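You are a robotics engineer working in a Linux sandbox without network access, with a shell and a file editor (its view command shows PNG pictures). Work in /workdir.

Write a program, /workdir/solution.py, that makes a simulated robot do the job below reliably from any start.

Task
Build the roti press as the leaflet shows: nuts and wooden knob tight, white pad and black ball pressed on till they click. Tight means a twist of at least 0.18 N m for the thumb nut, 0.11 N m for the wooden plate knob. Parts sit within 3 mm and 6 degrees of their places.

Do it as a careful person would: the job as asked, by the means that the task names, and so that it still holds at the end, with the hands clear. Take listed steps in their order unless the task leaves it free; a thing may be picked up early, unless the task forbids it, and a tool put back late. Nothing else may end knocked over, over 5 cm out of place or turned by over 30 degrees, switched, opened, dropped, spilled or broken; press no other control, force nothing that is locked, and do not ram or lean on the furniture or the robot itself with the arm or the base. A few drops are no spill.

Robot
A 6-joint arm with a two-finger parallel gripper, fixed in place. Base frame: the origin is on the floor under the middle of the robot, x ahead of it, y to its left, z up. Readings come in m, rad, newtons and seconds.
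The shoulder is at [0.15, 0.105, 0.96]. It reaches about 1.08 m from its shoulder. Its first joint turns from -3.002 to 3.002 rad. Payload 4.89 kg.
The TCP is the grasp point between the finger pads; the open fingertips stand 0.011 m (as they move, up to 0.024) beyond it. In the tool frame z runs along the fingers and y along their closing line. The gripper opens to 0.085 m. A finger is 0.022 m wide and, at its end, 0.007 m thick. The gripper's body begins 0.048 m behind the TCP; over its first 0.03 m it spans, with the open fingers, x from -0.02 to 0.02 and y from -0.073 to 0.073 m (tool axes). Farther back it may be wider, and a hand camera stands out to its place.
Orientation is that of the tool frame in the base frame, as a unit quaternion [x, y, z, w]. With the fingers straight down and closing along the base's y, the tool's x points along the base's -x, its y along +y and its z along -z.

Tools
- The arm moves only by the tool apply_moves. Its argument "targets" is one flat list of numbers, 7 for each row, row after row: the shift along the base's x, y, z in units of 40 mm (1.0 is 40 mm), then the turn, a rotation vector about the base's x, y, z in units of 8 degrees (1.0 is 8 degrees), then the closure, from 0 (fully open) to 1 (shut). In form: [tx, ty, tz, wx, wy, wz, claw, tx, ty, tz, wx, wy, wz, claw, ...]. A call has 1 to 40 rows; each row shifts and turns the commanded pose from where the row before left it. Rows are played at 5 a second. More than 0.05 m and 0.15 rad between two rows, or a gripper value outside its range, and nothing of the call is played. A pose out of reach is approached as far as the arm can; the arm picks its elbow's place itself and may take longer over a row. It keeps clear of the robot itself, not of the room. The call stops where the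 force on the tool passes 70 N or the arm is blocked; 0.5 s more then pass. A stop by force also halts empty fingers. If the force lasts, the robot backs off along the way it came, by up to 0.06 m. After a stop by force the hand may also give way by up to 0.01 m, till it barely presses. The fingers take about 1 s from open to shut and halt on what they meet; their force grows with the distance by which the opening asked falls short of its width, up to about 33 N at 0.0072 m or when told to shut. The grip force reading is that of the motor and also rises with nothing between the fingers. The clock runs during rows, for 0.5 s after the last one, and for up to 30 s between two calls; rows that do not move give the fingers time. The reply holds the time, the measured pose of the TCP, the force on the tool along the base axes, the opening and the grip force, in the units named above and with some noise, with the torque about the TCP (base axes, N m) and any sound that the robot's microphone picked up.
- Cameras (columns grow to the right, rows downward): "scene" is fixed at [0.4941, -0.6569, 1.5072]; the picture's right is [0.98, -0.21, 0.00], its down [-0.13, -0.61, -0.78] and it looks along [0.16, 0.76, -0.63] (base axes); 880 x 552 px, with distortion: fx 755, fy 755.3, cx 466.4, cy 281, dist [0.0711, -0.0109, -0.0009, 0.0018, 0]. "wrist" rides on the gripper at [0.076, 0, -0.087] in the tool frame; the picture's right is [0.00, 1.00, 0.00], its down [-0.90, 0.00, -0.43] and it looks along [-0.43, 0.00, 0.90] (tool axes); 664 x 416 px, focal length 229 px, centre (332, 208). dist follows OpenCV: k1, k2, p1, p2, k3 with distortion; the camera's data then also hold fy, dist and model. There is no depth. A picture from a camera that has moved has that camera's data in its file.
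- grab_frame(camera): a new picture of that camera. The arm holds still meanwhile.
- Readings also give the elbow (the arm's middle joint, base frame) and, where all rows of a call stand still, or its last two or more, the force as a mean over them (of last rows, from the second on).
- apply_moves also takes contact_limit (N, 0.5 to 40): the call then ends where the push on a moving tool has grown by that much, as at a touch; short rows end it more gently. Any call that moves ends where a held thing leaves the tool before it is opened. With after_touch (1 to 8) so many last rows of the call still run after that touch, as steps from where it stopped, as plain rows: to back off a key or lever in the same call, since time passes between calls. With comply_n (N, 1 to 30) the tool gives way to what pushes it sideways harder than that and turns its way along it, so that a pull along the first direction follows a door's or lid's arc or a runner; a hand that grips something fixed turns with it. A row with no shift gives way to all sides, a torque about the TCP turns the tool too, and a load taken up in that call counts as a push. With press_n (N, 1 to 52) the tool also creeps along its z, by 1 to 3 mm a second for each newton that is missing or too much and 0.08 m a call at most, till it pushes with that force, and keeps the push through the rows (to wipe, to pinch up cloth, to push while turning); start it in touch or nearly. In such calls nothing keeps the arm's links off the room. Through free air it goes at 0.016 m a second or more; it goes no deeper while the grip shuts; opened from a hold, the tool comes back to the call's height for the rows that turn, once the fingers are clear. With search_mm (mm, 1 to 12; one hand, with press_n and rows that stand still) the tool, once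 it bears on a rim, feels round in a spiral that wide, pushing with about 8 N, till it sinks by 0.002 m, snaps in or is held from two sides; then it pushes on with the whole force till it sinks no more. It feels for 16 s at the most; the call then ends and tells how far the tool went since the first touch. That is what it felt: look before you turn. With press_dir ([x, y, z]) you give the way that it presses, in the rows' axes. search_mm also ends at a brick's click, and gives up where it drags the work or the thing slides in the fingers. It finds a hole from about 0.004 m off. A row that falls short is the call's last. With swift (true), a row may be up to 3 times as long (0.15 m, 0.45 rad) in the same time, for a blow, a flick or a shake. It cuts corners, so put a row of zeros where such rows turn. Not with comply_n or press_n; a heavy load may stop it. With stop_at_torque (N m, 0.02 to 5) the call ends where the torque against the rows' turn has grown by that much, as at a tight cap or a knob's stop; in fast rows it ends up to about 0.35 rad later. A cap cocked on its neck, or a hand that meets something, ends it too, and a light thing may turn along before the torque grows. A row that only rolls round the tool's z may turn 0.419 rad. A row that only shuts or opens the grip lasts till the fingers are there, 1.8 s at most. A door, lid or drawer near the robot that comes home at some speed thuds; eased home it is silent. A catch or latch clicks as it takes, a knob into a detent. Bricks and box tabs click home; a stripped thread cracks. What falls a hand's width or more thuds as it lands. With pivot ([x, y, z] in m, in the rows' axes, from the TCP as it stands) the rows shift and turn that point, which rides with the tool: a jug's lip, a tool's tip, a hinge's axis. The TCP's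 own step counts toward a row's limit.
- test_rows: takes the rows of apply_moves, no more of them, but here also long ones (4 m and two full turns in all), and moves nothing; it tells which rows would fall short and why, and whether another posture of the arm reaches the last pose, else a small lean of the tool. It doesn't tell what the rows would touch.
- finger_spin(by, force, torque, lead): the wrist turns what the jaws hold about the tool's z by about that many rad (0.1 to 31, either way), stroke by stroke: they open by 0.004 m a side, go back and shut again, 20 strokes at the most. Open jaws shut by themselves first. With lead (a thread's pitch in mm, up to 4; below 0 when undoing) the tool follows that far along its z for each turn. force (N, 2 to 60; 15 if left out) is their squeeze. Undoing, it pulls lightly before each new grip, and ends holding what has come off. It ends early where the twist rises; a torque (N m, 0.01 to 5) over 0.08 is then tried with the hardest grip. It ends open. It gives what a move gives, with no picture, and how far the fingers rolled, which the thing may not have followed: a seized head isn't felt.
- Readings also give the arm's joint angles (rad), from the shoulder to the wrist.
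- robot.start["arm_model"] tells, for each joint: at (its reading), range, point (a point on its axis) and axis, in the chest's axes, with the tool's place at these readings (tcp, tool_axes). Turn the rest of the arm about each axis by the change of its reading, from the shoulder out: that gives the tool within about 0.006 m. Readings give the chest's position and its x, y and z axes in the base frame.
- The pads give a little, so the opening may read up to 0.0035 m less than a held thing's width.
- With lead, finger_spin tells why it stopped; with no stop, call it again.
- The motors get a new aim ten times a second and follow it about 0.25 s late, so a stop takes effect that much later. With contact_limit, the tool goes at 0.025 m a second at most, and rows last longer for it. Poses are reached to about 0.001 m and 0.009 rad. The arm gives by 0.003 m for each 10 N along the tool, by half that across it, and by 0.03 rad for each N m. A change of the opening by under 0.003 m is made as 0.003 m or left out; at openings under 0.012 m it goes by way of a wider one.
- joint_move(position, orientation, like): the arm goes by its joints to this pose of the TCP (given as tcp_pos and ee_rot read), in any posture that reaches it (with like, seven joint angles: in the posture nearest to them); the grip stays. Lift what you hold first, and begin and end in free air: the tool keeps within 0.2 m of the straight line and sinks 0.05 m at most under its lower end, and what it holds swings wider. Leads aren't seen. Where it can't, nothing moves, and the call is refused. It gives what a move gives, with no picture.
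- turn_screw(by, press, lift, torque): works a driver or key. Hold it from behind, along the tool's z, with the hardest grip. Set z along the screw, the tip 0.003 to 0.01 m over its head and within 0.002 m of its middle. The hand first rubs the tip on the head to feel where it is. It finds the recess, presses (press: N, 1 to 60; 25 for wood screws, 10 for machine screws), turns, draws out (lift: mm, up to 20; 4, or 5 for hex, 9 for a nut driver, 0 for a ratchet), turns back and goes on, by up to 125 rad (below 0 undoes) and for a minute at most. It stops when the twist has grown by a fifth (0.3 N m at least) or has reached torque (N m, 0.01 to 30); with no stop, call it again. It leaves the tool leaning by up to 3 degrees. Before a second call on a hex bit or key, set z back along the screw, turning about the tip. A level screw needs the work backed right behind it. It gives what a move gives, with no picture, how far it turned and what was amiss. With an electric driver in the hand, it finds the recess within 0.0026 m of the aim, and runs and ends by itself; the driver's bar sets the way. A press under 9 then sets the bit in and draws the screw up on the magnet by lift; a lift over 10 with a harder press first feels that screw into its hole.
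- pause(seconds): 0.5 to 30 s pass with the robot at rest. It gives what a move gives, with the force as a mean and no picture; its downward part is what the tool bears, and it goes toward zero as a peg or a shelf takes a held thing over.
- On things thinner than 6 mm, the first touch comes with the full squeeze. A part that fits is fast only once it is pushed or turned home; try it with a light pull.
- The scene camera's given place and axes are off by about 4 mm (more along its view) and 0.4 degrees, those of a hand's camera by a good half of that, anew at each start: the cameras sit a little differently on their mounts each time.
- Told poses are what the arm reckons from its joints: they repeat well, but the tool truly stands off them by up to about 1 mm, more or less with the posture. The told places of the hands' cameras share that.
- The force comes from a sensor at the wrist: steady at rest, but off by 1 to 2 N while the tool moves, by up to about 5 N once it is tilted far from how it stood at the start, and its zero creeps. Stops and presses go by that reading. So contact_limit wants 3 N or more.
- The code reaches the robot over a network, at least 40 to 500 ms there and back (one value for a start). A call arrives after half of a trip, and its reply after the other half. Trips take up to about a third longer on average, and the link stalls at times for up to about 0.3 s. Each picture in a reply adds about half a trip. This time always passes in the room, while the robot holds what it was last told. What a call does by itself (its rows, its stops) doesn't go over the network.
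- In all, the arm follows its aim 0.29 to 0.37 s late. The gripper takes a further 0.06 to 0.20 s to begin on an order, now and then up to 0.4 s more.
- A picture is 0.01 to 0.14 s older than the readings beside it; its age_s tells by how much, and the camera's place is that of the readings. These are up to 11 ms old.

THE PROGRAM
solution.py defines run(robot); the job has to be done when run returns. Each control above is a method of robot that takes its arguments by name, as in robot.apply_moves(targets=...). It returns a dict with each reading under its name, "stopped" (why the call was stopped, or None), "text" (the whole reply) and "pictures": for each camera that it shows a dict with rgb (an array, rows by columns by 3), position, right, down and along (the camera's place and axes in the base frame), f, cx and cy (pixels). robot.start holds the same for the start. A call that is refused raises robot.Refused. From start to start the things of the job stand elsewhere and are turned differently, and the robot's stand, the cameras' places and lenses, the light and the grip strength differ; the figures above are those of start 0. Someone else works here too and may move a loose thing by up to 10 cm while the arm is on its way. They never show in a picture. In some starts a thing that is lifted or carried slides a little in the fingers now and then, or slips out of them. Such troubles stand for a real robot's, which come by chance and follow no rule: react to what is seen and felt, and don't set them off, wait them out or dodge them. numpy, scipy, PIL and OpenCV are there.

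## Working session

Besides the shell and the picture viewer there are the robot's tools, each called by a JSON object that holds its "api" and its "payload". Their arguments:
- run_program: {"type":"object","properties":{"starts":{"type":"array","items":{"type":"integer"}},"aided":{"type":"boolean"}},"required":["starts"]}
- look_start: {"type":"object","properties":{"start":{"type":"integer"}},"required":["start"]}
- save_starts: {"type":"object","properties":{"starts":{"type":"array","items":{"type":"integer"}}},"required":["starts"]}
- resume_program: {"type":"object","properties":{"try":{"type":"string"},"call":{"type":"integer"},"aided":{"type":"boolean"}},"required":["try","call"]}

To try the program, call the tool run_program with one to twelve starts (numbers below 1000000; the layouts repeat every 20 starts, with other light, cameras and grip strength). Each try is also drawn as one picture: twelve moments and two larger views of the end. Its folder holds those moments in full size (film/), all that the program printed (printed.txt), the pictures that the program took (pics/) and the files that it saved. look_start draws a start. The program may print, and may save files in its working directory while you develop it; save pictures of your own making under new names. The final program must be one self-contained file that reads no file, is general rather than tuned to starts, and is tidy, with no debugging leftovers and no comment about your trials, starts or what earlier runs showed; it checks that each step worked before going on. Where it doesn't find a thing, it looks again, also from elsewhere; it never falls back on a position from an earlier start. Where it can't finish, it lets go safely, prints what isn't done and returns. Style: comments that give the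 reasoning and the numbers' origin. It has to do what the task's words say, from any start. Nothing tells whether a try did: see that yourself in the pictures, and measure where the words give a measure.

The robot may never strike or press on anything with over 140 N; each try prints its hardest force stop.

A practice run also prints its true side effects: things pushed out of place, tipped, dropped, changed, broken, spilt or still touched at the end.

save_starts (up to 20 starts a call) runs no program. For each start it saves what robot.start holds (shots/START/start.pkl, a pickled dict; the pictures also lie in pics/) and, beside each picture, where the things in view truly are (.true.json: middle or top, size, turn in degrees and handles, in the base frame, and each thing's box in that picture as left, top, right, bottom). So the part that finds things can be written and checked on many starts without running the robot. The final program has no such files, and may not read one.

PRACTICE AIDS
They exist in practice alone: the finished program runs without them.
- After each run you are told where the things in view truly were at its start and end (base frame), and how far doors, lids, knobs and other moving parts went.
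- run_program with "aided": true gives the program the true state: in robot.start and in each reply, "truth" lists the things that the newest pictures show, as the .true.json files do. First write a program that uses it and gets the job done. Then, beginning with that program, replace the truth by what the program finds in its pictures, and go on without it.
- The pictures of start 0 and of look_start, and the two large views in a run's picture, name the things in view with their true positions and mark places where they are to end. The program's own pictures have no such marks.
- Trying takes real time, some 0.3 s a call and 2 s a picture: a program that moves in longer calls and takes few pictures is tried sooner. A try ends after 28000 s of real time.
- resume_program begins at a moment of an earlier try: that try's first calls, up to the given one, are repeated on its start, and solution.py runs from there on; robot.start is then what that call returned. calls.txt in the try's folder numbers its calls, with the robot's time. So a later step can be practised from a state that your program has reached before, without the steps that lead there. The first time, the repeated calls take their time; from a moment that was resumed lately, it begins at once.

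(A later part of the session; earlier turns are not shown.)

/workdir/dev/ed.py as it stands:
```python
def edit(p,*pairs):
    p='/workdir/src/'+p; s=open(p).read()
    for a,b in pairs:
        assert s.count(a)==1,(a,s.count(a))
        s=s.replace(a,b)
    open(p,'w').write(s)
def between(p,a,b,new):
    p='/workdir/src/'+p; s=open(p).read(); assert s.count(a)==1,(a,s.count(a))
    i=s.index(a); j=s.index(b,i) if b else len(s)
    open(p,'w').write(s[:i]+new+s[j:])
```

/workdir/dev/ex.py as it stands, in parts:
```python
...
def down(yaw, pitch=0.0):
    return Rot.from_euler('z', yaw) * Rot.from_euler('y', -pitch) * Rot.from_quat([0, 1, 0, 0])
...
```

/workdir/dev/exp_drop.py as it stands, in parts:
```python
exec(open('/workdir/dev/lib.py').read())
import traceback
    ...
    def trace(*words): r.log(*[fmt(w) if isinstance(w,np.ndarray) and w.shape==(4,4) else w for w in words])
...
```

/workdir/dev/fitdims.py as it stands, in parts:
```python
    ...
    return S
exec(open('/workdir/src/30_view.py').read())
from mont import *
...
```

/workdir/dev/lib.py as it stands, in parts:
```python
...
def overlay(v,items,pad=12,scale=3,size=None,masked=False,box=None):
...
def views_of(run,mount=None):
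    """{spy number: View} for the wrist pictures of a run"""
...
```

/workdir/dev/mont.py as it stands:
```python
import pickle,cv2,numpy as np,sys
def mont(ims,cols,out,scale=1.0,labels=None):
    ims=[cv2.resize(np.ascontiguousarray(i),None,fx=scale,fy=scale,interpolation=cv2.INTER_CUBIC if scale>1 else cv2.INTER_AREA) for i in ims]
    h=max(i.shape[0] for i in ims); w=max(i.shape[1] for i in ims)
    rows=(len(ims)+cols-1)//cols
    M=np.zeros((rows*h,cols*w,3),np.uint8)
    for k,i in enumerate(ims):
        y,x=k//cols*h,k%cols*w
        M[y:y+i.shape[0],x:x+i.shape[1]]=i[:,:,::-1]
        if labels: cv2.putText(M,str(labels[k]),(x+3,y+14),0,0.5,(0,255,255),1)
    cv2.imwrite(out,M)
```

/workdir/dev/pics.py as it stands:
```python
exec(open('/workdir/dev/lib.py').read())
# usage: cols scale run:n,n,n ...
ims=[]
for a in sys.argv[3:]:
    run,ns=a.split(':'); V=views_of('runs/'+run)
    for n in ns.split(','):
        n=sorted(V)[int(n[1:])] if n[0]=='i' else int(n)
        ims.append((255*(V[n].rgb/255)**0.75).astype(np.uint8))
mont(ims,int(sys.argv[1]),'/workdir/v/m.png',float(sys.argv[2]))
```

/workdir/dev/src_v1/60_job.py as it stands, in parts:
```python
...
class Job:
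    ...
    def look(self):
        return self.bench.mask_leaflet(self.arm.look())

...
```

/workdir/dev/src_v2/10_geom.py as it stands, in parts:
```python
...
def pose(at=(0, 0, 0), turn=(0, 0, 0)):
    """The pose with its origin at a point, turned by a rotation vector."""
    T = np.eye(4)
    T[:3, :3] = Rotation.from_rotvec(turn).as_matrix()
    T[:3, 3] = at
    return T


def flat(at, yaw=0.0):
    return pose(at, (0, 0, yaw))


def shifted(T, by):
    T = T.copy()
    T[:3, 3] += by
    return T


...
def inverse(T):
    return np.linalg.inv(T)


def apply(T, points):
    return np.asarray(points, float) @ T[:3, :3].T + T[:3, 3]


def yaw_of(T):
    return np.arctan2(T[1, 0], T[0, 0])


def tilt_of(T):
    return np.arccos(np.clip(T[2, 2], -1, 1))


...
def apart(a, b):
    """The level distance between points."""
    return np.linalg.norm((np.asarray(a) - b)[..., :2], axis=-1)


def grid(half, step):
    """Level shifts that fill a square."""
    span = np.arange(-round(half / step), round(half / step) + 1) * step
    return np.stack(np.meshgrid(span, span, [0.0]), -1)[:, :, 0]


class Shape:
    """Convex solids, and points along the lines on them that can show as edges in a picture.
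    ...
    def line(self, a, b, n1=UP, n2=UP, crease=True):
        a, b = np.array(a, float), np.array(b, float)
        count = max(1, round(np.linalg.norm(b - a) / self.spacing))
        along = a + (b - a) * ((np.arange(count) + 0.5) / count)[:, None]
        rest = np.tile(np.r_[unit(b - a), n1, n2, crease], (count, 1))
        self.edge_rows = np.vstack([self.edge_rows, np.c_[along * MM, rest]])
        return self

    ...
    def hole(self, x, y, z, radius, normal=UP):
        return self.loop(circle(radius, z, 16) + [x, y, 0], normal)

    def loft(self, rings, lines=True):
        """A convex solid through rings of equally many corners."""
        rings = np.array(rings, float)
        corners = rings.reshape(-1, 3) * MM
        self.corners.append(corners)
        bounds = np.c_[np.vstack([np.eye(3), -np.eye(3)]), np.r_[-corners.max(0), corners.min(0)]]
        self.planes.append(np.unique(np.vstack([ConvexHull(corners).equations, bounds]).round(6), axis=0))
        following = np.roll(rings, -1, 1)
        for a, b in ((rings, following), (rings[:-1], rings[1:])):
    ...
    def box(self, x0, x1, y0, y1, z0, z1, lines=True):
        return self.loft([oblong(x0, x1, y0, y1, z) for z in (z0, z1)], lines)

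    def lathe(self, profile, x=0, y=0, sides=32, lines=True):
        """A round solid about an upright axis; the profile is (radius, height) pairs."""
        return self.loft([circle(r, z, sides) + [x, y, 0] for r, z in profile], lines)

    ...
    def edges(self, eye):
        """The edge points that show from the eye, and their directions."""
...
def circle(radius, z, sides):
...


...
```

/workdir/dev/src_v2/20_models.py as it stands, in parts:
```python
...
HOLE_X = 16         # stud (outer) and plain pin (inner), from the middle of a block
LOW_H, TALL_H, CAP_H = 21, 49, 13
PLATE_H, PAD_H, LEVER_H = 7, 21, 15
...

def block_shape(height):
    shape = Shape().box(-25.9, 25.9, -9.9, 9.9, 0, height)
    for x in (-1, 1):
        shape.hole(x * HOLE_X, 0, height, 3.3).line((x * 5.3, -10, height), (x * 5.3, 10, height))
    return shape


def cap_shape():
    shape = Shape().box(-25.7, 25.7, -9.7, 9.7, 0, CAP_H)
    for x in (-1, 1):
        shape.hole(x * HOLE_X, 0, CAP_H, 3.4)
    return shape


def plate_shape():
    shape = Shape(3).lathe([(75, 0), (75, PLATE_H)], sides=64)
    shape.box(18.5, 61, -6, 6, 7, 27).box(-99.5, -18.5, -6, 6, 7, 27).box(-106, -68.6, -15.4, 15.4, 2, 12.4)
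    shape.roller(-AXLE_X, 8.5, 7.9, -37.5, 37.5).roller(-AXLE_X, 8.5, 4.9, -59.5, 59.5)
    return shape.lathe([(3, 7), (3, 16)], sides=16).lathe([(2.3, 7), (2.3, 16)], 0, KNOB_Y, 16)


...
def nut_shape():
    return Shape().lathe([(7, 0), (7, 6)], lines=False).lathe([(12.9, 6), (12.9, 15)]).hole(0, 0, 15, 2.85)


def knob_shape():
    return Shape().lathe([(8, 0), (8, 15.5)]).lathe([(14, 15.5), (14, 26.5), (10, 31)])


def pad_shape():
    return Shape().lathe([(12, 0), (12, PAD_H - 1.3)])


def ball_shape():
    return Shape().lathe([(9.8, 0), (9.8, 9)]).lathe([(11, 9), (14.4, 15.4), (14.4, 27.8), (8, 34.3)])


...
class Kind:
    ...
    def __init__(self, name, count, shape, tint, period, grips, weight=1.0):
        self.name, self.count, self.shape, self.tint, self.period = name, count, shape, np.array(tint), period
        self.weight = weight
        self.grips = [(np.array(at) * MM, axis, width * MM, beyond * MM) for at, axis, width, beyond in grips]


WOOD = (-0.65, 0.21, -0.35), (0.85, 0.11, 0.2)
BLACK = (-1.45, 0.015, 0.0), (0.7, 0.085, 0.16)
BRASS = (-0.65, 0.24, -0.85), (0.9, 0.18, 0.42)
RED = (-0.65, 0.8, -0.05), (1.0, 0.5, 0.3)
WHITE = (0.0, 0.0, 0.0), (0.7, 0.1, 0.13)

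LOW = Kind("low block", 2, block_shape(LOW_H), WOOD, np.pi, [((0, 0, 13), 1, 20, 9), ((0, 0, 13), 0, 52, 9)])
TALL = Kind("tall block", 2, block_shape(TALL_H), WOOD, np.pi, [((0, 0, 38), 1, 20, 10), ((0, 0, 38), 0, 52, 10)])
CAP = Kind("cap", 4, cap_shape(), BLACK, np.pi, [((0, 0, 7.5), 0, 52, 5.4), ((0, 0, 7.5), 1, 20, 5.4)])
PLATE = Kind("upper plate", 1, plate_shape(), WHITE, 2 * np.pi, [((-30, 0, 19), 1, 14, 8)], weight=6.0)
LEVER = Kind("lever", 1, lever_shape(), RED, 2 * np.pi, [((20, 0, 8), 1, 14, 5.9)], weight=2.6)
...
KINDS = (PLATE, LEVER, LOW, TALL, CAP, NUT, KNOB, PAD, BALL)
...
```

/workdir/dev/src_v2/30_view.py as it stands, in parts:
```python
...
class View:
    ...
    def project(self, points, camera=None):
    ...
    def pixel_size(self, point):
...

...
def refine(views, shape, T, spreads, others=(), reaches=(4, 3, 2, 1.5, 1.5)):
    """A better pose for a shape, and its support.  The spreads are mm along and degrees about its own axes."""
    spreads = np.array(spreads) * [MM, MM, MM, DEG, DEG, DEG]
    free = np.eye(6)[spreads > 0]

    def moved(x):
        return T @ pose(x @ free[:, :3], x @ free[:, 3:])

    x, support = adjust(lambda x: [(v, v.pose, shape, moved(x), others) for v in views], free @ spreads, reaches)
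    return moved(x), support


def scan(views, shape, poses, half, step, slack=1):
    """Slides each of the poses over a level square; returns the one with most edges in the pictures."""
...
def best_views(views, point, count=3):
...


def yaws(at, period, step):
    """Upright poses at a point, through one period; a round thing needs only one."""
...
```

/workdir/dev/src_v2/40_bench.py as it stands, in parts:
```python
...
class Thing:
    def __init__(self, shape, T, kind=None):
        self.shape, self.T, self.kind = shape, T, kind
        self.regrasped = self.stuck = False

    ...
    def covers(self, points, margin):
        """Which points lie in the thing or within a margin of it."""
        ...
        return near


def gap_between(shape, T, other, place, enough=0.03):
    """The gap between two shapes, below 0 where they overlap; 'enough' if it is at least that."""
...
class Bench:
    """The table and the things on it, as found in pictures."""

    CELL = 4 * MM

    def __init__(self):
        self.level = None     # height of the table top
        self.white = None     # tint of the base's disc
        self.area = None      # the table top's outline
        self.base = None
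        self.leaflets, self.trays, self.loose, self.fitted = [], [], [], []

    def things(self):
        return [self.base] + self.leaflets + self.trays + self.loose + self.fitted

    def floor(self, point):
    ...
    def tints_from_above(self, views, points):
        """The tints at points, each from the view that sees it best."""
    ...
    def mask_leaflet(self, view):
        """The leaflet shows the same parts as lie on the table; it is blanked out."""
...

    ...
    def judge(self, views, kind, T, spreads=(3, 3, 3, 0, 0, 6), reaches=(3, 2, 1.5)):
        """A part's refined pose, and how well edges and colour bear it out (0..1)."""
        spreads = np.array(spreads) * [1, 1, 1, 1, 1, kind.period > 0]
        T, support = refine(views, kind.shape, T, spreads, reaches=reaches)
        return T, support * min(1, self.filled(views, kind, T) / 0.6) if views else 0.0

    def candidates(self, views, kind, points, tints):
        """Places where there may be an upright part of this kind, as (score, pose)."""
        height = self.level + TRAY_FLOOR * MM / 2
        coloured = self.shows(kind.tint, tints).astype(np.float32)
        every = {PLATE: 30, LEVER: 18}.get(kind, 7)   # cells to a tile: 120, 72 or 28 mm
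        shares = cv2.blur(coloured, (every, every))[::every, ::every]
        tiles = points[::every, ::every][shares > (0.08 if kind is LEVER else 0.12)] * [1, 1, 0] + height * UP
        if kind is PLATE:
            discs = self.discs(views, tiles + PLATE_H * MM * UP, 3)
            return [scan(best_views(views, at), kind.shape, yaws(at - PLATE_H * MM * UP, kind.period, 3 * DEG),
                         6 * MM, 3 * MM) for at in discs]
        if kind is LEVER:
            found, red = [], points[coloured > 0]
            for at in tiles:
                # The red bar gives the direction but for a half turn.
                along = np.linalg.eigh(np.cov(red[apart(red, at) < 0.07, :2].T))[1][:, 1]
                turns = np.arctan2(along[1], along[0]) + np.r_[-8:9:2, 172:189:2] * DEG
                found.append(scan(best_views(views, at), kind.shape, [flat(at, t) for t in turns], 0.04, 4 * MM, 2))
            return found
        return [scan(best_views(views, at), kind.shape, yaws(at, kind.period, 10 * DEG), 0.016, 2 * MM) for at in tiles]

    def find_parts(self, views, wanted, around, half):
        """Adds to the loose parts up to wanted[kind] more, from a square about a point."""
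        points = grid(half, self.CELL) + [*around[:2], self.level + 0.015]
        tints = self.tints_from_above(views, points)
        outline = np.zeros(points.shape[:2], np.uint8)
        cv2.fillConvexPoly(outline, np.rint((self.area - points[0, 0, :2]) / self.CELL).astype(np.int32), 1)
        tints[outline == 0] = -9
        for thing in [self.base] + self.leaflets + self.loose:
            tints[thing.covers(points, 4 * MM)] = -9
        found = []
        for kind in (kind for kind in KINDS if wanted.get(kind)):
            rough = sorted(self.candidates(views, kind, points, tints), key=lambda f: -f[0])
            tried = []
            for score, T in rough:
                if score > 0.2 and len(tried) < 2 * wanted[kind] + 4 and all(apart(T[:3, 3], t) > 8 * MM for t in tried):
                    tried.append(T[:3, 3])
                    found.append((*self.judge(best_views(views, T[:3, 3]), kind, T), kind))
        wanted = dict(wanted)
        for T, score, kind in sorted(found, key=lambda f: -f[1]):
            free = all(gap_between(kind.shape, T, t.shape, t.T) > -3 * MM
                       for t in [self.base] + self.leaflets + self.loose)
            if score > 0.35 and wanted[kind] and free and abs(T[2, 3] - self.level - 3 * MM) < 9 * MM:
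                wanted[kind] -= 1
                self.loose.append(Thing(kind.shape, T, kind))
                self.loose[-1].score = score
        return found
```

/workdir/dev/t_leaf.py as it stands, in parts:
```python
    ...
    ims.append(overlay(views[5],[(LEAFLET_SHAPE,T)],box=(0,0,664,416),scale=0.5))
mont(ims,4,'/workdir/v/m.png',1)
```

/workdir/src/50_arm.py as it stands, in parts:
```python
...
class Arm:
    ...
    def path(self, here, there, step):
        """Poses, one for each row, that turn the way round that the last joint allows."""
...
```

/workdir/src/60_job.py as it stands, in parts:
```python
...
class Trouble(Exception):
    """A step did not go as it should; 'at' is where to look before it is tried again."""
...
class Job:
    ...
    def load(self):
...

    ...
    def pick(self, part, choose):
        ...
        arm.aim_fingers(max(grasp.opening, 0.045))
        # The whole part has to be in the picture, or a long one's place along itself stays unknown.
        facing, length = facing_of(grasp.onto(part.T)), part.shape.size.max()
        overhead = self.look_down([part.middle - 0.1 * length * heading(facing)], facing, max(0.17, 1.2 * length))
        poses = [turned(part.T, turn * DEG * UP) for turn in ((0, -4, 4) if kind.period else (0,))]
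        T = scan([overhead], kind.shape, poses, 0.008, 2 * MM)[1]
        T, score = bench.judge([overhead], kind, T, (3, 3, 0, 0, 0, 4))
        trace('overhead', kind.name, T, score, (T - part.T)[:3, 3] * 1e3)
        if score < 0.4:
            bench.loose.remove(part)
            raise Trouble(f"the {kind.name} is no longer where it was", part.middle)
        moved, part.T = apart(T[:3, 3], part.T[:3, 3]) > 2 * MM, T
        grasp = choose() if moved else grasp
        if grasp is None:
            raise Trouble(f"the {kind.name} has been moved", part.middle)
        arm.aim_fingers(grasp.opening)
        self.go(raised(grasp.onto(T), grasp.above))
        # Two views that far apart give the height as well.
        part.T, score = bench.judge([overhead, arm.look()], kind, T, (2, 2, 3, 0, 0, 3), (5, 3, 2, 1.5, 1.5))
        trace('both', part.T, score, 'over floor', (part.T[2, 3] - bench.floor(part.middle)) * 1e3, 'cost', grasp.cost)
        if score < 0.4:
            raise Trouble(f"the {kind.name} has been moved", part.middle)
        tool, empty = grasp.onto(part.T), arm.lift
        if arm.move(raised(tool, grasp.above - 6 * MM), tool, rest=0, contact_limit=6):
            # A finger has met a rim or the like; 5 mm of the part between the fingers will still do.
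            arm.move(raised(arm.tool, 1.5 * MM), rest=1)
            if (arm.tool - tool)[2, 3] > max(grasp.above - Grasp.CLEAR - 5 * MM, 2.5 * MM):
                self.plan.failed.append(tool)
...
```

```bash
cd /workdir && python3 - <<'E'
import re,glob,collections,numpy as np
d=collections.defaultdict(list)
for f in glob.glob('runs/01[5-8]_*/trace.txt')+glob.glob('runs/022*/trace.txt'):
    o=None
    for l in open(f):
        l=l.strip()
        if l.startswith('overhead'): k=l[9:l.index('[')]; o=float(re.search(r't[\d.]+\] ([\d.]+)',l).group(1))
        if l.startswith('both') and o: b=float(re.search(r't[\d.]+\] ([\d.]+)',l).group(1)); d[k].append((round(b/o,2),round(o,2),round(b,2)))
for k,v in d.items(): print(k,len(v),sorted(v)[:5],'min overhead',sorted(x[1] for x in v)[:3])
E
python3 dev/pics.py 3 1 022_start9:i-1 022_start13:i-1 022_start21:i-1 >/dev/null; python3 - <<'E'
import pickle,glob
for f in sorted(glob.glob('/workdir/runs/022*/drops.pkl')):
    d=pickle.load(open(f,'rb'))
    print(f[14:26],[(i,x['kind'][:5],x['truth'] and x['truth']['tilt'],x.get('close',x['wide'])[1]) for i,x in enumerate(d['drops'])])
E
```

```text
low block  55 [(0.26, 0.96, 0.25), (0.36, 0.94, 0.34), (0.94, 0.93, 0.87), (0.94, 0.97, 0.91), (0.94, 0.98, 0.92)] min overhead [0.65, 0.89, 0.9]
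upper plate  20 [(0.86, 0.72, 0.62), (0.88, 0.81, 0.71), (0.89, 0.83, 0.74), (0.9, 0.79, 0.71), (0.9, 0.82, 0.74)] min overhead [0.7, 0.7, 0.72]
cap  95 [(0.32, 0.92, 0.29), (0.85, 0.98, 0.83), (0.86, 0.91, 0.78), (0.87, 0.95, 0.83), (0.89, 0.95, 0.85)] min overhead [0.61, 0.67, 0.67]
thumb nut  92 [(0.3, 0.9, 0.27), (0.32, 0.92, 0.3), (0.88, 0.96, 0.84), (0.88, 1.0, 0.88), (0.88, 1.0, 0.88)] min overhead [0.74, 0.75, 0.76]
wooden knob  25 [(0.33, 0.82, 0.27), (0.84, 0.89, 0.75), (0.85, 0.85, 0.72), (0.86, 0.86, 0.74), (0.86, 0.93, 0.8)] min overhead [0.8, 0.82, 0.82]
white pad  24 [(0.6, 1.0, 0.6), (0.67, 0.97, 0.65), (0.68, 0.94, 0.64), (0.69, 1.0, 0.69), (0.73, 0.97, 0.71)] min overhead [0.75, 0.81, 0.84]
tall block  56 [(0.91, 0.98, 0.89), (0.91, 1.0, 0.91), (0.94, 0.94, 0.88), (0.94, 0.96, 0.9), (0.94, 1.0, 0.94)] min overhead [0.8, 0.8, 0.87]
lever  21 [(0.78, 0.92, 0.72), (0.89, 0.87, 0.77), (0.9, 0.92, 0.83), (0.93, 0.89, 0.83), (0.94, 0.87, 0.82)] min overhead [0.81, 0.82, 0.83]
black ball  16 [(0.4, 1.0, 0.4), (0.82, 0.98, 0.8), (0.85, 1.0, 0.84), (0.86, 0.99, 0.85), (0.87, 0.76, 0.66)] min overhead [0.61, 0.68, 0.71]
022_start13/ [(0, 'thumb', 180, 52), (1, 'white', 0, 75), (2, 'woode', None, 92), (3, 'thumb', 0, 115), (4, 'cap', 90, 138), (5, 'tall ', 0, 161), (6, 'cap', 180, 184), (7, 'cap', 180, 207), (8, 'thumb', 153, 230), (9, 'low b', 0, 253), (10, 'low b', 0, 276), (11, 'cap', 0, 299), (12, 'tall ', 99, 322), (13, 'thumb', 104, 345), (14, 'black', None, 362)]
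022_start2/d [(0, 'low b', 90, 60), (1, 'woode', None, 77), (2, 'tall ', 0, 100), (3, 'cap', 90, 123), (4, 'thumb', 180, 146), (5, 'white', 180, 169), (6, 'thumb', 0, 192), (7, 'thumb', 0, 215), (8, 'tall ', 0, 238), (9, 'thumb', 51, 261), (10, 'cap', 16, 284), (11, 'cap', 0, 307), (12, 'cap', 0, 330)]
022_start21/ [(0, 'thumb', 180, 52), (1, 'tall ', 180, 75), (2, 'woode', None, 92), (3, 'low b', 90, 115), (4, 'cap', 0, 138), (5, 'cap', 0, 161), (6, 'white', 0, 184), (7, 'low b', 0, 207), (8, 'cap', 0, 230), (9, 'thumb', 0, 253), (10, 'thumb', 0, 276), (11, 'tall ', 0, 299), (12, 'black', None, 320), (13, 'cap', 90, 343)]
022_start9/d [(0, 'thumb', 0, 52), (1, 'white', 20, 75), (2, 'cap', 0, 98), (3, 'thumb', 40, 121), (4, 'tall ', 90, 144), (5, 'thumb', 180, 167), (6, 'woode', None, 184), (7, 'low b', 0, 207), (8, 'thumb', 0, 230), (9, 'tall ', 0, 253), (10, 'cap', 180, 276), (11, 'cap', 0, 299), (12, 'black', None, 316), (13, 'low b', 0, 339)]
```

```bash
cd /workdir && python3 - <<'E'
exec(open('dev/ed.py').read())
edit('60_job.py',
('''        part.T, score = bench.judge([overhead, arm.look()], kind, T, (2, 2, 3, 0, 0, 3), (5, 3, 2, 1.5, 1.5))
        trace('both', part.T, score,''','''        part.T, both = bench.judge([overhead, arm.look()], kind, T, (2, 2, 3, 0, 0, 3), (5, 3, 2, 1.5, 1.5))
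        trace('both', part.T, both,'''),
('''        if score < 0.4:
            raise Trouble(f"the {kind.name} has been moved", part.middle)
        tool, empty''','''        if both < score / 2:
            raise Trouble(f"the {kind.name} has been moved", part.middle)
        tool, empty'''))
E
cat > dev/drops.py <<'E'
exec(open('/workdir/dev/lib.py').read())
def drops():
    for f in sorted(glob.glob('/workdir/runs/*/drops.pkl')):
        d=pickle.load(open(f,'rb')); V=views_of(os.path.dirname(f),d['mount'])
        for i,x in enumerate(d['drops']):
            x['name']=f.split('/')[-2]+':%d'%i; x['d']=d
            x['get']=lambda k,x=x,V=V:[V[n] for n in sorted(V) if x[k][0]<n<=x[k][1]]
            yield x
def patch(v,p,half=0.04,size=200):
    c=v.project(p); h=half/v.pixel_size(p); s=size/(2*h)
    M=np.array([[s,0,size/2-s*c[0]],[0,s,size/2-s*c[1]]])
    return cv2.warpAffine((255*(v.rgb/255)**0.7).astype(np.uint8),M,(size,size),flags=cv2.INTER_CUBIC),M
E
python3 - <<'E'
exec(open('/workdir/dev/drops.py').read())
ims=[]
for x in drops():
    t=x['truth']
    if t and t['tilt']>0 and 'close' in x:
        for v in x['get']('close'):
            im=patch(v,np.array(t['centre']))[0]; cv2.putText(im,x['name'][9:]+' %d'%t['tilt'],(2,12),0,0.45,(255,0,255),1); ims.append(im)
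mont(ims,9,'/workdir/v/m.png',1); print(len(ims))
E
```

```text
66
```

View /workdir/v/m.png

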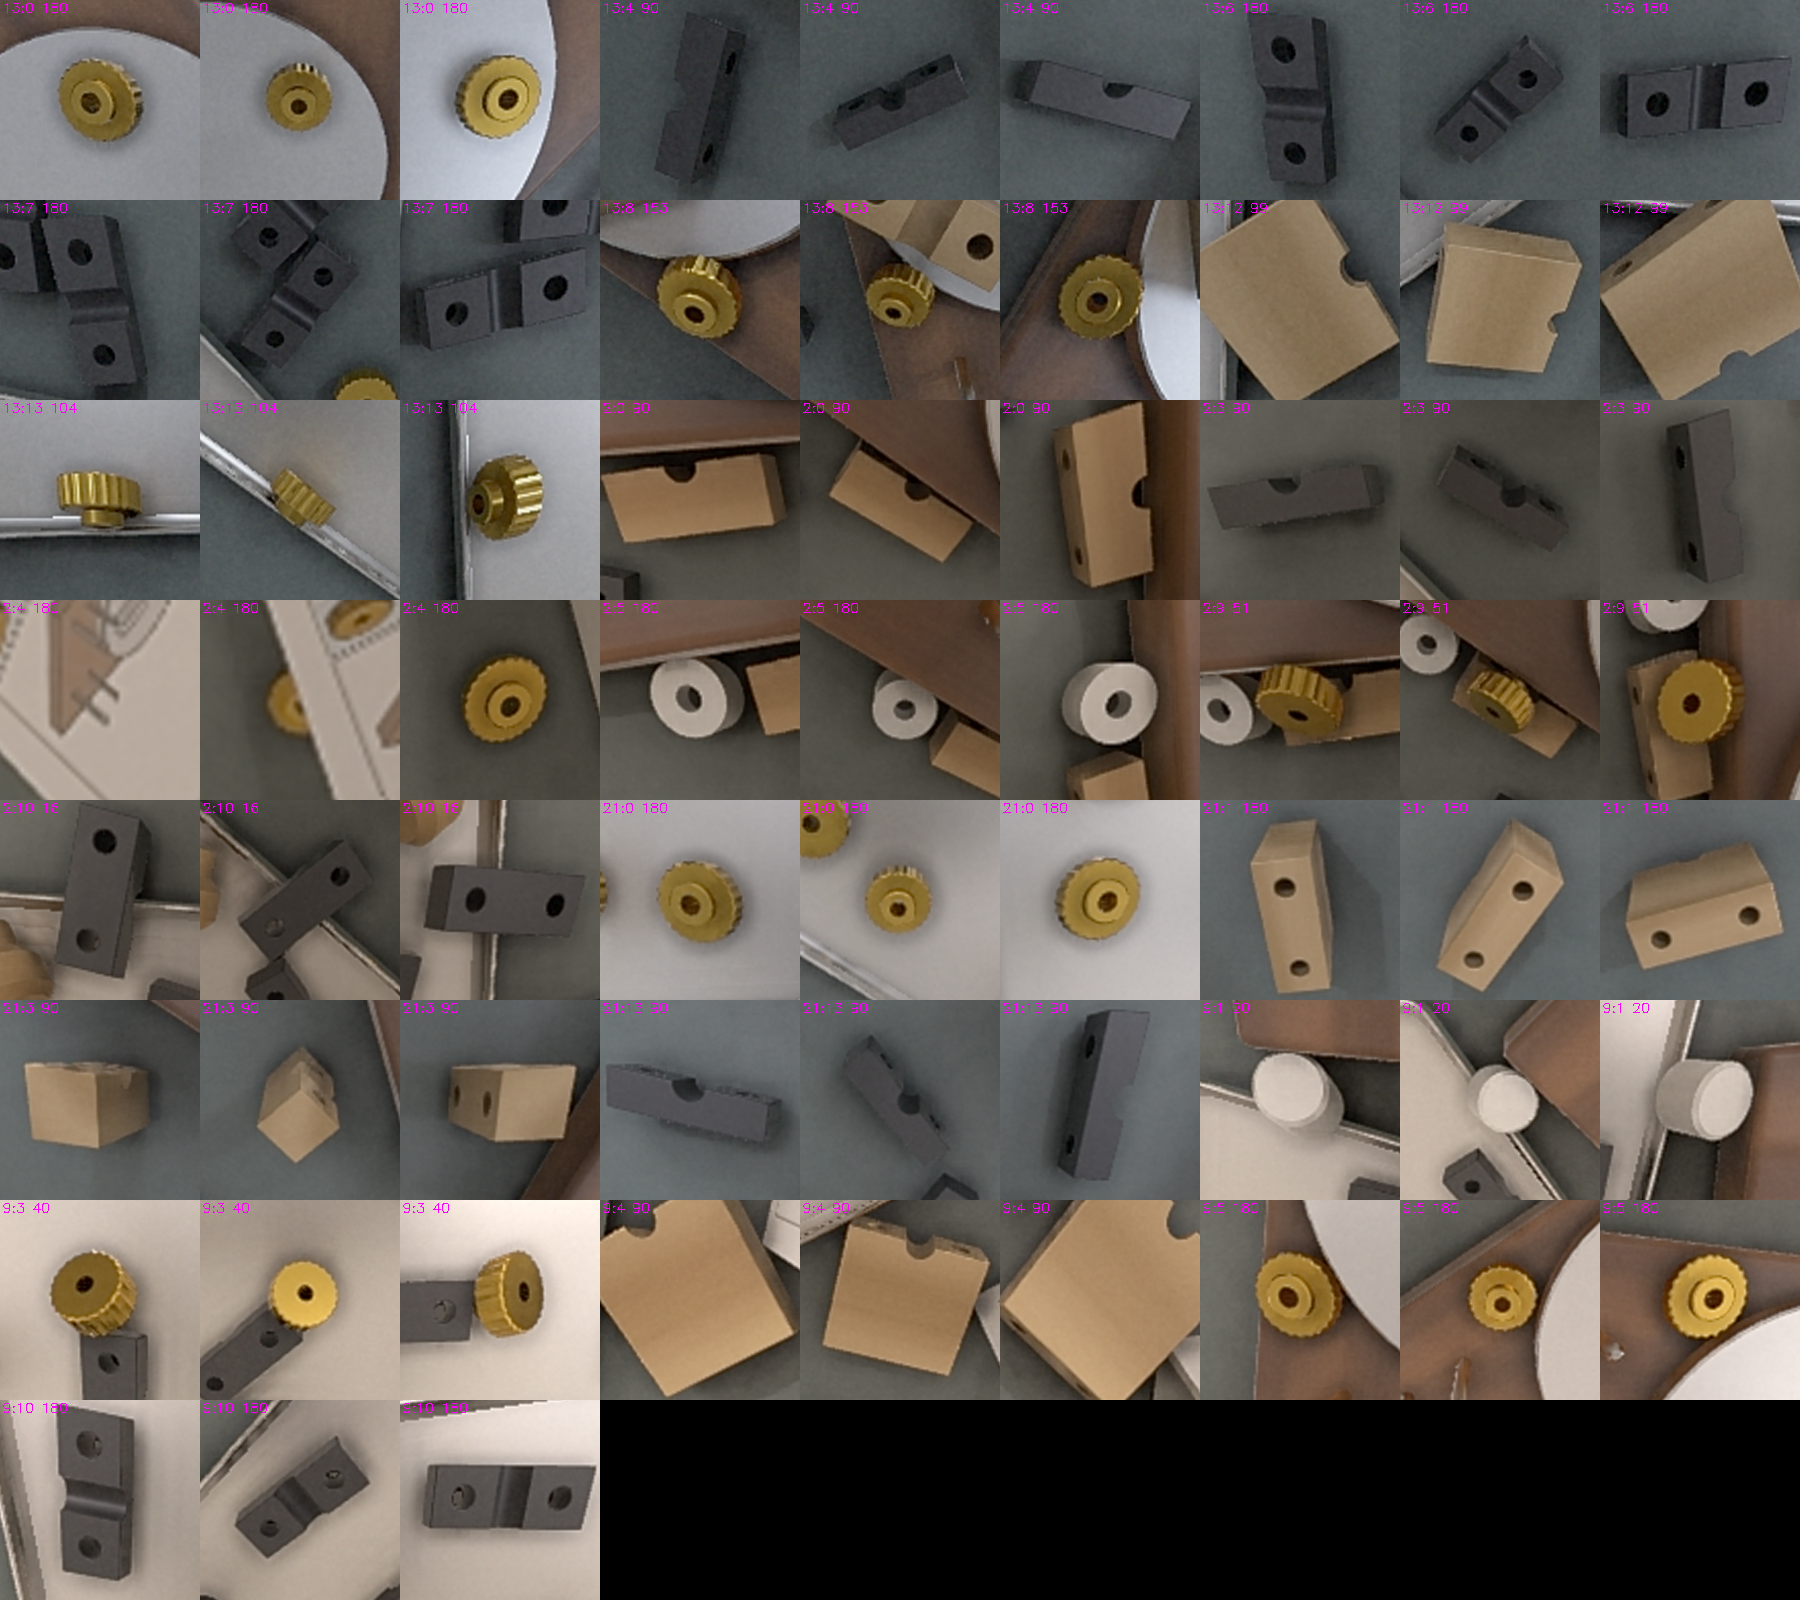

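```bash
cd /workdir && python3 - <<'E'
exec(open('dev/ed.py').read())
edit('10_geom.py',
('''    def loft(self, rings, lines=True):''','''    def groove(self, z, radius, half, normal):
        """A half-round groove along y in the face at height z that looks along 'normal'."""
        arc = circle(radius, 0, 12)[:7, [0, 2, 1]] * (1, 1, -normal[2]) + (0, 0, z)
        for s in (1, -1):
            side = np.array([0, s, 0])
            self.line((s * radius, -half, z), (s * radius, half, z), normal, normal)
            for a, b in zip(arc, arc[1:]):
                self.line(a + half * side, b + half * side, side, side)
        return self

    def loft(self, rings, lines=True):'''))
between('20_models.py','def block_shape','def plate_shape','''def bearing_shape(length, width, height, grooved):
    """A block has the axle's groove in its top, a cap in its underside."""
    shape = Shape().box(-length / 2, length / 2, -width / 2, width / 2, 0, height)
    for x in (-HOLE_X, HOLE_X):
        shape.hole(x, 0, height, 3.35).hole(x, 0, 0, 3.35, -UP)
    return shape.groove(height * (grooved is UP), 5.3, width / 2, grooved)


''')
edit('20_models.py',
('''Shape().lathe([(7, 0), (7, 6)], lines=False).lathe([(12.9, 6), (12.9, 15)]).hole(0, 0, 15, 2.85)''',
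 '''Shape().lathe([(7, 0), (7, 6)]).lathe([(12.9, 6), (12.9, 15)]).hole(0, 0, 15, 2.85).hole(0, 0, 0, 3.2, -UP)'''),
('''(14, 26.5), (10, 31)])''','''(14, 26.5), (10, 31)]).hole(0, 0, 0, 2.8, -UP)'''),
('''(12, PAD_H - 1.3)])''','''(12, PAD_H - 1.3)]).hole(0, 0, 0, 3.8, -UP)'''),
('''(14.4, 27.8), (8, 34.3)])''','''(14.4, 27.8), (8, 34.3)]).hole(0, 0, 0, 4.2, -UP)'''),
('block_shape(LOW_H)','bearing_shape(51.8, 19.8, LOW_H, UP)'),('block_shape(TALL_H)','bearing_shape(51.8, 19.8, TALL_H, UP)'),
('cap_shape()','bearing_shape(51.4, 19.4, CAP_H, -UP)'),
('''for at, axis, width, beyond in grips]
''','''for at, axis, width, beyond in grips]

    def lying(self, turn):
        """The pose in which it lies on a floor after a turn (a rotation vector in degrees)."""
        T = pose(turn=np.array(turn) * DEG)
        return shifted(T, -np.r_[apply(T, self.shape.middle)[:2], apply(T, self.shape.points)[:, 2].min()])

    @cached_property
    def rests(self):
        """The ways in which it stands by itself: upright, on a side, on an end, upside down."""
        turns = {0: [(0, 90, 0), (0, 180, 0)], np.pi: [(90, 0, 0), (0, 90, 0), (180, 0, 0)]}.get(self.period, [])
        return [np.eye(4)] + [self.lying(turn) for turn in turns]
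'''))
edit('30_view.py',
('''The spreads are mm along and degrees about its own axes."""''','''

    The spreads are mm along and degrees about its axes as they would be if it stood upright.
    """'''),
('''    def moved(x):
        return T @ pose(x @ free[:, :3], x @ free[:, 3:])
''','''    axes = flat(T[:3, 3], yaw_of(T))
    own = inverse(axes) @ T

    def moved(x):
        return axes @ pose(x @ free[:, :3], x @ free[:, 3:]) @ own
'''))
s=open('src/30_view.py').read().replace("and its support.  \n","and its support.\n").replace("spreads > 0]\n\n    axes","spreads > 0]\n    axes"); open('src/30_view.py','w').write(s)
edit('40_bench.py',
('''[1, 1, 1, 1, 1, kind.period > 0]''','''[1, 1, 1, 1, 1, kind.period > 0 or spreads[3] > 0]'''),
('''    def candidates(self, views''','''    def any_pose(self, views, kind, middle):
        """The pose of a part that may lie in any way, and its score, from close pictures."""
        slants = [kind.lying((0, slant, 0)) for slant in (45, 135)] if kind.period == 0 else []
        found = []
        for rest, quarter in product(kind.rests + slants, range(4)):
            poses = [flat(0, (90 * quarter + yaw) * DEG) @ rest for yaw in range(0, 90, 10)]
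            poses = [shifted(T, middle - apply(T, kind.shape.middle) + rise * MM * UP) for T in poses for rise in (-5, 0, 5)]
            T = scan(views, kind.shape, poses, 0.01, 2 * MM, 2)[1]
            T, score = self.judge(views, kind, T, (3, 3, 4, 10, 10, 6), (6, 4, 3, 2, 1.5, 1.5))
            # The wrong way up, the outline fits as well; so holes and grooves that are found count for a pose.
            found.append(((score - 0.45) * sum(len(view.edges(kind.shape, T)[0]) for view in views), T, score))
        self.dbg = found
        return max(found, key=lambda f: f[0])[1:]

    def candidates(self, views'''))
E
cat > dev/t_fallen.py <<'E'
exec(open('/workdir/dev/drops.py').read())
K={k.name:k for k in KINDS}; rng=np.random.default_rng(0); ims=[]
sel=int(sys.argv[1]) if len(sys.argv)>1 else None
for n,x in enumerate(drops()):
    t=x['truth']
    if not t or 'close' not in x or (sel is not None and n%2!=sel): continue
    d=x['d']; b=Bench(); b.white=d['white']; b.level=d['level']; k=K[x['kind']]; vs=x['get']('close'); c=np.array(t['centre'])
    t0=time.time(); T,s=b.any_pose(vs,k,c+rng.uniform(-4,4,3)*MM); tilt=np.degrees(tilt_of(T))
    best=max(f[0] for f in b.dbg); rival=max([f[0] for f in b.dbg if f[1][:3,2]@T[:3,2]<0.8]+[-99])
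    bad=abs(tilt-t['tilt'])>6
    print('BAD' if bad else '   ',x['name'][4:],k.name,t['tilt'],'got %.0f score %.2f ev %.0f rival %.0f'%(tilt,s,best,rival),(apply(T,k.shape.middle)-c)*1e3,'%.1fs'%(time.time()-t0),flush=True)
E
(python3 dev/t_fallen.py 0 > /tmp/f0.txt 2>&1 & python3 dev/t_fallen.py 1 > /tmp/f1.txt 2>&1; wait); cat /tmp/f0.txt /tmp/f1.txt | sort -k2,3
```

```text
    start13:11 cap 0 got 2 score 0.87 ev 183 rival 161 [ 0.55 -1.32  0.93] 1.9s
    start21:4 cap 0 got 1 score 0.81 ev 172 rival 144 [-0.   -0.99  0.99] 1.8s
    start21:5 cap 0 got 4 score 0.86 ev 200 rival 171 [ 0.01 -0.75  1.21] 1.8s
    start21:8 cap 0 got 1 score 0.83 ev 182 rival 141 [-0.52 -0.65  1.03] 1.7s
    start2:11 cap 0 got 1 score 0.83 ev 174 rival 141 [-0.38  0.85  0.1 ] 1.7s
    start2:12 cap 0 got 1 score 0.81 ev 174 rival 142 [-0.34  1.51  0.57] 2.3s
    start9:11 cap 0 got 0 score 0.80 ev 158 rival 126 [-1.91 -0.15  0.78] 1.8s
    start9:2 cap 0 got 6 score 0.76 ev 148 rival 140 [-1.2   0.58  0.91] 2.2s
    start2:10 cap 16 got 16 score 0.85 ev 171 rival 143 [-0.18  1.54 -0.23] 1.9s
    start13:6 cap 180 got 179 score 0.83 ev 205 rival 181 [ 0.15 -1.19  1.01] 1.5s
    start13:7 cap 180 got 179 score 0.82 ev 197 rival 163 [ 1.09 -0.67  0.85] 2.0s
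    start9:10 cap 180 got 178 score 0.86 ev 206 rival 176 [-1.12  0.13  0.58] 1.8s
    start13:4 cap 90 got 91 score 0.74 ev 153 rival 121 [ 0.56 -0.24  0.66] 1.3s
    start21:13 cap 90 got 89 score 0.76 ev 159 rival 121 [ 0.17 -1.01 -0.01] 1.9s
    start2:3 cap 90 got 89 score 0.77 ev 143 rival 117 [-1.13  1.12  0.41] 1.8s
    start13:10 low block 0 got 1 score 0.88 ev 242 rival 207 [-0.18 -1.08  0.39] 1.7s
    start13:9 low block 0 got 0 score 0.91 ev 262 rival 225 [ 0.49 -0.91  0.65] 2.0s
    start21:3 low block 90 got 90 score 0.82 ev 209 rival 183 [-0.47 -0.73  0.37] 1.9s
    start21:7 low block 0 got 0 score 0.90 ev 257 rival 223 [-0.33 -0.62  0.91] 2.1s
    start2:0 low block 90 got 90 score 0.85 ev 190 rival 166 [-0.63  0.59  0.11] 1.7s
    start9:13 low block 0 got 0 score 0.91 ev 250 rival 212 [-1.09 -0.16 -0.16] 1.6s
    start9:7 low block 0 got 0 score 0.83 ev 218 rival 197 [-1.34  0.26  0.57] 3.1s
    start13:12 tall block 99 got 99 score 0.79 ev 205 rival 181 [ 0.57 -1.13  0.9 ] 1.8s
    start13:5 tall block 0 got 0 score 0.92 ev 308 rival 267 [ 0.63 -1.24 -0.37] 2.1s
    start21:1 tall block 180 got 180 score 0.96 ev 317 rival 289 [-0.28 -0.68  0.79] 2.0s
    start21:11 tall block 0 got 0 score 0.89 ev 302 rival 265 [ 0.19 -1.07  0.58] 2.1s
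    start2:2 tall block 0 got 0 score 0.92 ev 319 rival 286 [-0.66  0.92  0.6 ] 2.0s
    start2:8 tall block 0 got 0 score 0.93 ev 345 rival 305 [-0.98  1.2   0.38] 2.4s
    start9:4 tall block 90 got 90 score 0.89 ev 250 rival 221 [-1.94  0.25  0.35] 2.5s
    start9:9 tall block 0 got 0 score 0.88 ev 292 rival 255 [-1.45 -0.11  0.83] 3.1s
    start13:0 thumb nut 180 got 178 score 0.81 ev 133 rival 63 [ 0.42 -0.62 -0.07] 1.6s
    start13:13 thumb nut 104 got 102 score 0.74 ev 96 rival 4 [ 0.79 -1.07  0.28] 2.1s
    start13:3 thumb nut 0 got 1 score 0.86 ev 86 rival 3 [ 0.21 -1.26  0.07] 2.4s
    start13:8 thumb nut 153 got 155 score 0.78 ev 120 rival 80 [ 0.43 -0.62  0.23] 2.1s
    start21:0 thumb nut 180 got 179 score 0.81 ev 134 rival 59 [ 0.32 -0.84  0.77] 2.3s
    start21:10 thumb nut 0 got 1 score 0.88 ev 90 rival 3 [-0.08 -0.13  0.75] 2.0s
    start21:9 thumb nut 0 got 2 score 0.90 ev 95 rival 7 [-0.32 -0.76  0.59] 2.5s
    start2:4 thumb nut 180 got 176 score 0.47 ev 9 rival 5 [-1.32 -1.36  6.06] 2.3s
    start2:6 thumb nut 0 got 2 score 0.90 ev 94 rival -3 [-0.77  1.   -0.12] 2.3s
    start2:7 thumb nut 0 got 1 score 0.85 ev 84 rival -4 [-0.78  1.42  0.14] 2.3s
    start2:9 thumb nut 51 got 49 score 0.78 ev 80 rival 24 [-0.68  1.27 -0.58] 2.1s
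    start9:0 thumb nut 0 got 6 score 0.87 ev 88 rival 12 [-0.67  0.78  0.68] 2.3s
    start9:3 thumb nut 40 got 42 score 0.86 ev 96 rival 22 [-0.71 -0.12  0.41] 2.0s
    start9:5 thumb nut 180 got 179 score 0.80 ev 131 rival 57 [-1.58 -0.04  0.75] 2.0s
    start9:8 thumb nut 0 got 1 score 0.89 ev 91 rival 9 [-1.46 -0.06  0.75] 2.8s
    start13:1 white pad 0 got 0 score 0.78 ev 66 rival 43 [ 0.54 -0.45 -0.92] 2.0s
    start21:6 white pad 0 got 0 score 0.82 ev 74 rival 51 [-0.13 -0.91 -0.63] 1.7s
    start2:5 white pad 180 got 180 score 0.90 ev 110 rival 85 [-0.54  1.5   1.78] 1.7s
    start9:1 white pad 20 got 20 score 0.86 ev 81 rival 61 [-0.81  0.31 -1.07] 1.8s
```

```bash
cd /workdir && python3 - <<'E'
exec(open('dev/ed.py').read())
edit('40_bench.py',
('self.regrasped = self.stuck = False','self.regrasped = self.stuck = self.fallen = False'),
('''        self.leaflets, self.trays, self.loose, self.fitted = [], [], [], []
''','''        self.leaflets, self.trays, self.loose, self.fitted = [], [], [], []
        self.dropped = set()  # kinds of which a part has fallen; it may lie in any way, and on the press as well
'''),
('''        height = self.level + TRAY_FLOOR * MM / 2
        coloured''','''        coloured'''),
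('''0.12)] * [1, 1, 0] + height * UP
''','''0.12)] - self.MIDDLE * UP
'''),
('''    CELL = 4 * MM
''','''    CELL = 4 * MM      # of the map of colours
    MIDDLE = 13 * MM   # that map's height over the floor: within all the small parts
'''),
('''        return [scan(best_views(views, at), kind.shape, yaws(at, kind.period, 10 * DEG), 0.016, 2 * MM) for at in tiles]
''','''        poses = yaws(0, kind.period, 10 * DEG)
        if kind in self.dropped:
            # The outline is much the same upside down and after a half turn, so one side and one end will do.
            poses += [T @ rest for rest in kind.rests[1:3] for T in yaws(0, np.pi, 15 * DEG)]
        return [scan(best_views(views, at), kind.shape, [shifted(T, at) for T in poses], 0.016, 2 * MM) for at in tiles]
'''),
('"""Places where there may be an upright part of this kind, as (score, pose)."""','"""Places where there may be a part of this kind, as (score, pose)."""'))
between('40_bench.py','    def find_parts',None,'''    def find_parts(self, views, wanted, around, half):
        """Adds to the loose parts up to wanted[kind] more, from a square about a point."""
        points = grid(half, self.CELL) + [*around[:2], self.level + TRAY_FLOOR * MM / 2]
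        for height in (BOARD_TOP, DISC_TOP, DISC_TOP + PLATE_H) if self.dropped else ():
            under = points * (1, 1, 0) + (self.level + (height - 3) * MM) * UP
            points[np.any([thing.covers(under, 0) for thing in [self.base] + self.fitted], 0), 2] = self.level + height * MM
        points += self.MIDDLE * UP
        tints = self.tints_from_above(views, points)
        outline = np.zeros(points.shape[:2], np.uint8)
        cv2.fillConvexPoly(outline, np.rint((self.area - points[0, 0, :2]) / self.CELL).astype(np.int32), 1)
        tints[outline == 0] = -9
        for thing in self.solids():
            tints[thing.covers(points, 4 * MM)] = -9
        found = []
        for kind in (kind for kind in KINDS if wanted.get(kind)):
            tried = []
            for score, T in sorted(self.candidates(views, kind, points, tints), key=lambda f: -f[0]):
                at = apply(T, kind.shape.middle)
                if score > 0.2 and len(tried) < 2 * wanted[kind] + 6 and all(apart(at, t) > 8 * MM for t in tried):
                    tried.append(at)
                    seeing = best_views(views, at)
                    found.append((*(self.any_pose(seeing, kind, at) if kind in self.dropped else self.judge(seeing, kind, T)), kind))
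        wanted = dict(wanted)
        for T, score, kind in sorted(found, key=lambda f: -f[1]):
            part = Thing(kind.shape, T, kind)
            part.fallen = kind in self.dropped
            over = apply(T, kind.shape.points)[:, 2].min() - self.level
            free = all(gap_between(kind.shape, T, thing.shape, thing.T) > -3 * MM for thing in self.solids())
            if score > 0.35 and wanted[kind] and free and -6 * MM < over < (0.1 if part.fallen else 0.012):
                wanted[kind] -= 1
                self.loose.append(part)
                self.loose[-1].score = score
        return found
''')
edit('40_bench.py',('''    def things(self):
        return [self.base] + self.leaflets + self.trays + self.loose + self.fitted
''','''    def solids(self):
        return [self.base] + self.leaflets + self.loose + self.fitted

    def things(self):
        return self.solids() + self.trays
'''))
E
cat > dev/t_fallen2.py <<'E'
exec(open('/workdir/dev/drops.py').read())
K={k.name:k for k in KINDS}; ims=[]
sel=int(sys.argv[1]); prev={}
for n,x in enumerate(drops()):
    t=x['truth']; run=x['name'].split(':')[0]; d=x['d']
    b=Bench(); b.white,b.level,b.area=d['white'],d['level'],d['area']; k=K[x['kind']]; b.base=Thing(BASE_SHAPE,d['base']); b.leaflets=[Thing(LEAFLET_SHAPE,T) for T in d['leaf']]; b.trays=[Thing(TRAY_SHAPE,T) for T in d['trays']]
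    loose=x.get('loose') or next((y['loose'] for y in d['drops'][d['drops'].index(x):] if 'loose' in y),[]) if False else x.get('loose',prev.get(run,[]))
    prev[run]=loose
    if n%2!=sel: continue
    b.loose=[Thing(K[a].shape,T,K[a]) for a,T in loose if t or a!=k.name]
    i=int(x['name'].split(':')[1])
    for y in d['drops'][:i]:
        if y['truth']: b.fitted.append(Thing(Shape().lathe([(9,-7),(9,7)],sides=8),flat(y['truth']['centre'])))
    b.dropped={k}; vs=[b.mask_leaflet(v) for v in x['get']('wide')]; m=len(b.loose)
    t0=time.time(); f=b.find_parts(vs,{k:1},x['at'],0.25)
    p=b.loose[m] if len(b.loose)>m else None
    off=apart(p.middle,np.array(t['centre']))*1e3 if p and t else -1
    print('MISS' if not p else 'BAD ' if off>6 else '    ',x['name'][4:],k.name,t and t['tilt'],p and 'got %.0f score %.2f off %.0f'%(np.degrees(tilt_of(p.T)),p.score,off),'others',np.array(sorted([s for T,s,_ in f if not p or apart(apply(T,k.shape.middle),p.middle)>0.012])[::-1][:2]),'%.0fs'%(time.time()-t0),flush=True)
    if p and not t: cv2.imwrite('/tmp/lost_%s.png'%x['name'].replace(':','_'),np.hstack([cv2.resize(overlay(v,[(k.shape,p.T)],size=(200,200)),(200,200)) for v in vs])[:,:,::-1])
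E
(timeout 570 python3 dev/t_fallen2.py 0 > /tmp/f0.txt 2>&1 & timeout 570 python3 dev/t_fallen2.py 1 > /tmp/f1.txt 2>&1; wait); cat /tmp/f0.txt /tmp/f1.txt | sort -k1,1 | cut -c1-130
```

```text
     start13:0 thumb nut 180 got 176 score 0.81 off 1 others [] 3s
     start13:1 white pad 0 got 0 score 0.83 off 1 others [0.13 0.03] 20s
     start13:11 cap 0 got 4 score 0.86 off 2 others [0.23 0.2 ] 11s
     start13:12 tall block 99 got 99 score 0.91 off 1 others [0.46] 9s
     start13:13 thumb nut 104 got 112 score 0.57 off 0 others [] 2s
     start13:14 black ball None got 179 score 0.82 off -1 others [0.63 0.56] 21s
     start13:3 thumb nut 0 got 10 score 0.88 off 1 others [] 2s
     start13:4 cap 90 got 89 score 0.75 off 1 others [0.47 0.38] 18s
     start13:5 tall block 0 got 0 score 0.89 off 1 others [0.54 0.38] 14s
     start13:6 cap 180 got 178 score 0.89 off 1 others [0.98 0.79] 20s
     start13:7 cap 180 got 178 score 0.85 off 1 others [0.77 0.76] 16s
     start13:8 thumb nut 153 got 154 score 0.82 off 1 others [0.93] 6s
     start13:9 low block 0 got 0 score 0.91 off 1 others [0.8  0.68] 15s
     start21:0 thumb nut 180 got 179 score 0.83 off 1 others [] 2s
     start21:1 tall block 180 got 180 score 0.95 off 1 others [0.36] 7s
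     start21:10 thumb nut 0 got 7 score 0.93 off 1 others [] 2s
     start21:11 tall block 0 got 0 score 0.91 off 1 others [0.78 0.58] 13s
     start21:12 black ball None got 81 score 0.73 off -1 others [0.52 0.5 ] 18s
     start21:13 cap 90 got 89 score 0.72 off 1 others [0.84 0.72] 20s
     start21:2 wooden knob None got 3 score 0.79 off -1 others [0.18 0.17] 15s
     start21:3 low block 90 got 90 score 0.82 off 1 others [0.68 0.6 ] 16s
     start21:4 cap 0 got 2 score 0.75 off 1 others [0.42 0.27] 15s
     start21:5 cap 0 got 9 score 0.74 off 1 others [0.65 0.28] 14s
     start21:6 white pad 0 got 1 score 0.87 off 1 others [0.17 0.08] 17s
     start21:7 low block 0 got 0 score 0.90 off 1 others [0.85 0.58] 17s
     start21:8 cap 0 got 5 score 0.77 off 1 others [0.8  0.69] 11s
     start21:9 thumb nut 0 got 5 score 0.98 off 1 others [] 3s
     start2:0 low block 90 got 88 score 0.93 off 1 others [0.77 0.75] 10s
     start2:1 wooden knob None got 74 score 0.84 off -1 others [0.49 0.48] 18s
     start2:10 cap 16 got 18 score 0.82 off 2 others [0.72 0.56] 17s
     start2:11 cap 0 got 2 score 0.87 off 1 others [0.86 0.86] 13s
     start2:12 cap 0 got 1 score 0.85 off 2 others [0.84 0.77] 16s
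     start2:2 tall block 0 got 0 score 0.93 off 1 others [0.89 0.89] 15s
     start2:3 cap 90 got 89 score 0.75 off 2 others [0.35 0.3 ] 19s
     start2:4 thumb nut 180 got 178 score 0.88 off 2 others [] 3s
     start2:5 white pad 180 got 179 score 0.84 off 1 others [0.12 0.11] 21s
     start2:6 thumb nut 0 got 3 score 0.88 off 1 others [0.1] 5s
     start2:7 thumb nut 0 got 13 score 0.76 off 0 others [0.86] 6s
     start2:8 tall block 0 got 0 score 0.95 off 1 others [0.89 0.47] 11s
     start9:0 thumb nut 0 got 5 score 0.95 off 1 others [] 2s
     start9:1 white pad 20 got 19 score 0.86 off 1 others [0.12 0.11] 15s
     start9:10 cap 180 got 179 score 0.90 off 1 others [0.93 0.48] 11s
     start9:11 cap 0 got 2 score 0.94 off 2 others [0.93 0.16] 12s
     start9:12 black ball None got 77 score 0.71 off -1 others [0.58 0.58] 17s
     start9:13 low block 0 got 1 score 0.92 off 1 others [0.49 0.45] 11s
     start9:2 cap 0 got 0 score 0.85 off 1 others [0.91 0.81] 11s
     start9:3 thumb nut 40 got 39 score 0.92 off 1 others [] 2s
     start9:4 tall block 90 got 90 score 0.88 off 2 others [0.44] 7s
     start9:5 thumb nut 180 got 178 score 0.76 off 2 others [] 2s
     start9:6 wooden knob None got 179 score 0.77 off -1 others [0.59 0.5 ] 10s
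     start9:7 low block 0 got 1 score 0.93 off 1 others [0.72 0.72] 9s
     start9:8 thumb nut 0 got 15 score 0.97 off 0 others [0.01] 3s
     start9:9 tall block 0 got 1 score 0.90 off 1 others [0.79 0.5 ] 9s
MISS start13:10 low block 0 None others [0.97 0.96] 16s
MISS start13:2 wooden knob None None others [0.86 0.26] 7s
MISS start2:9 thumb nut 51 None others [] 0s
```

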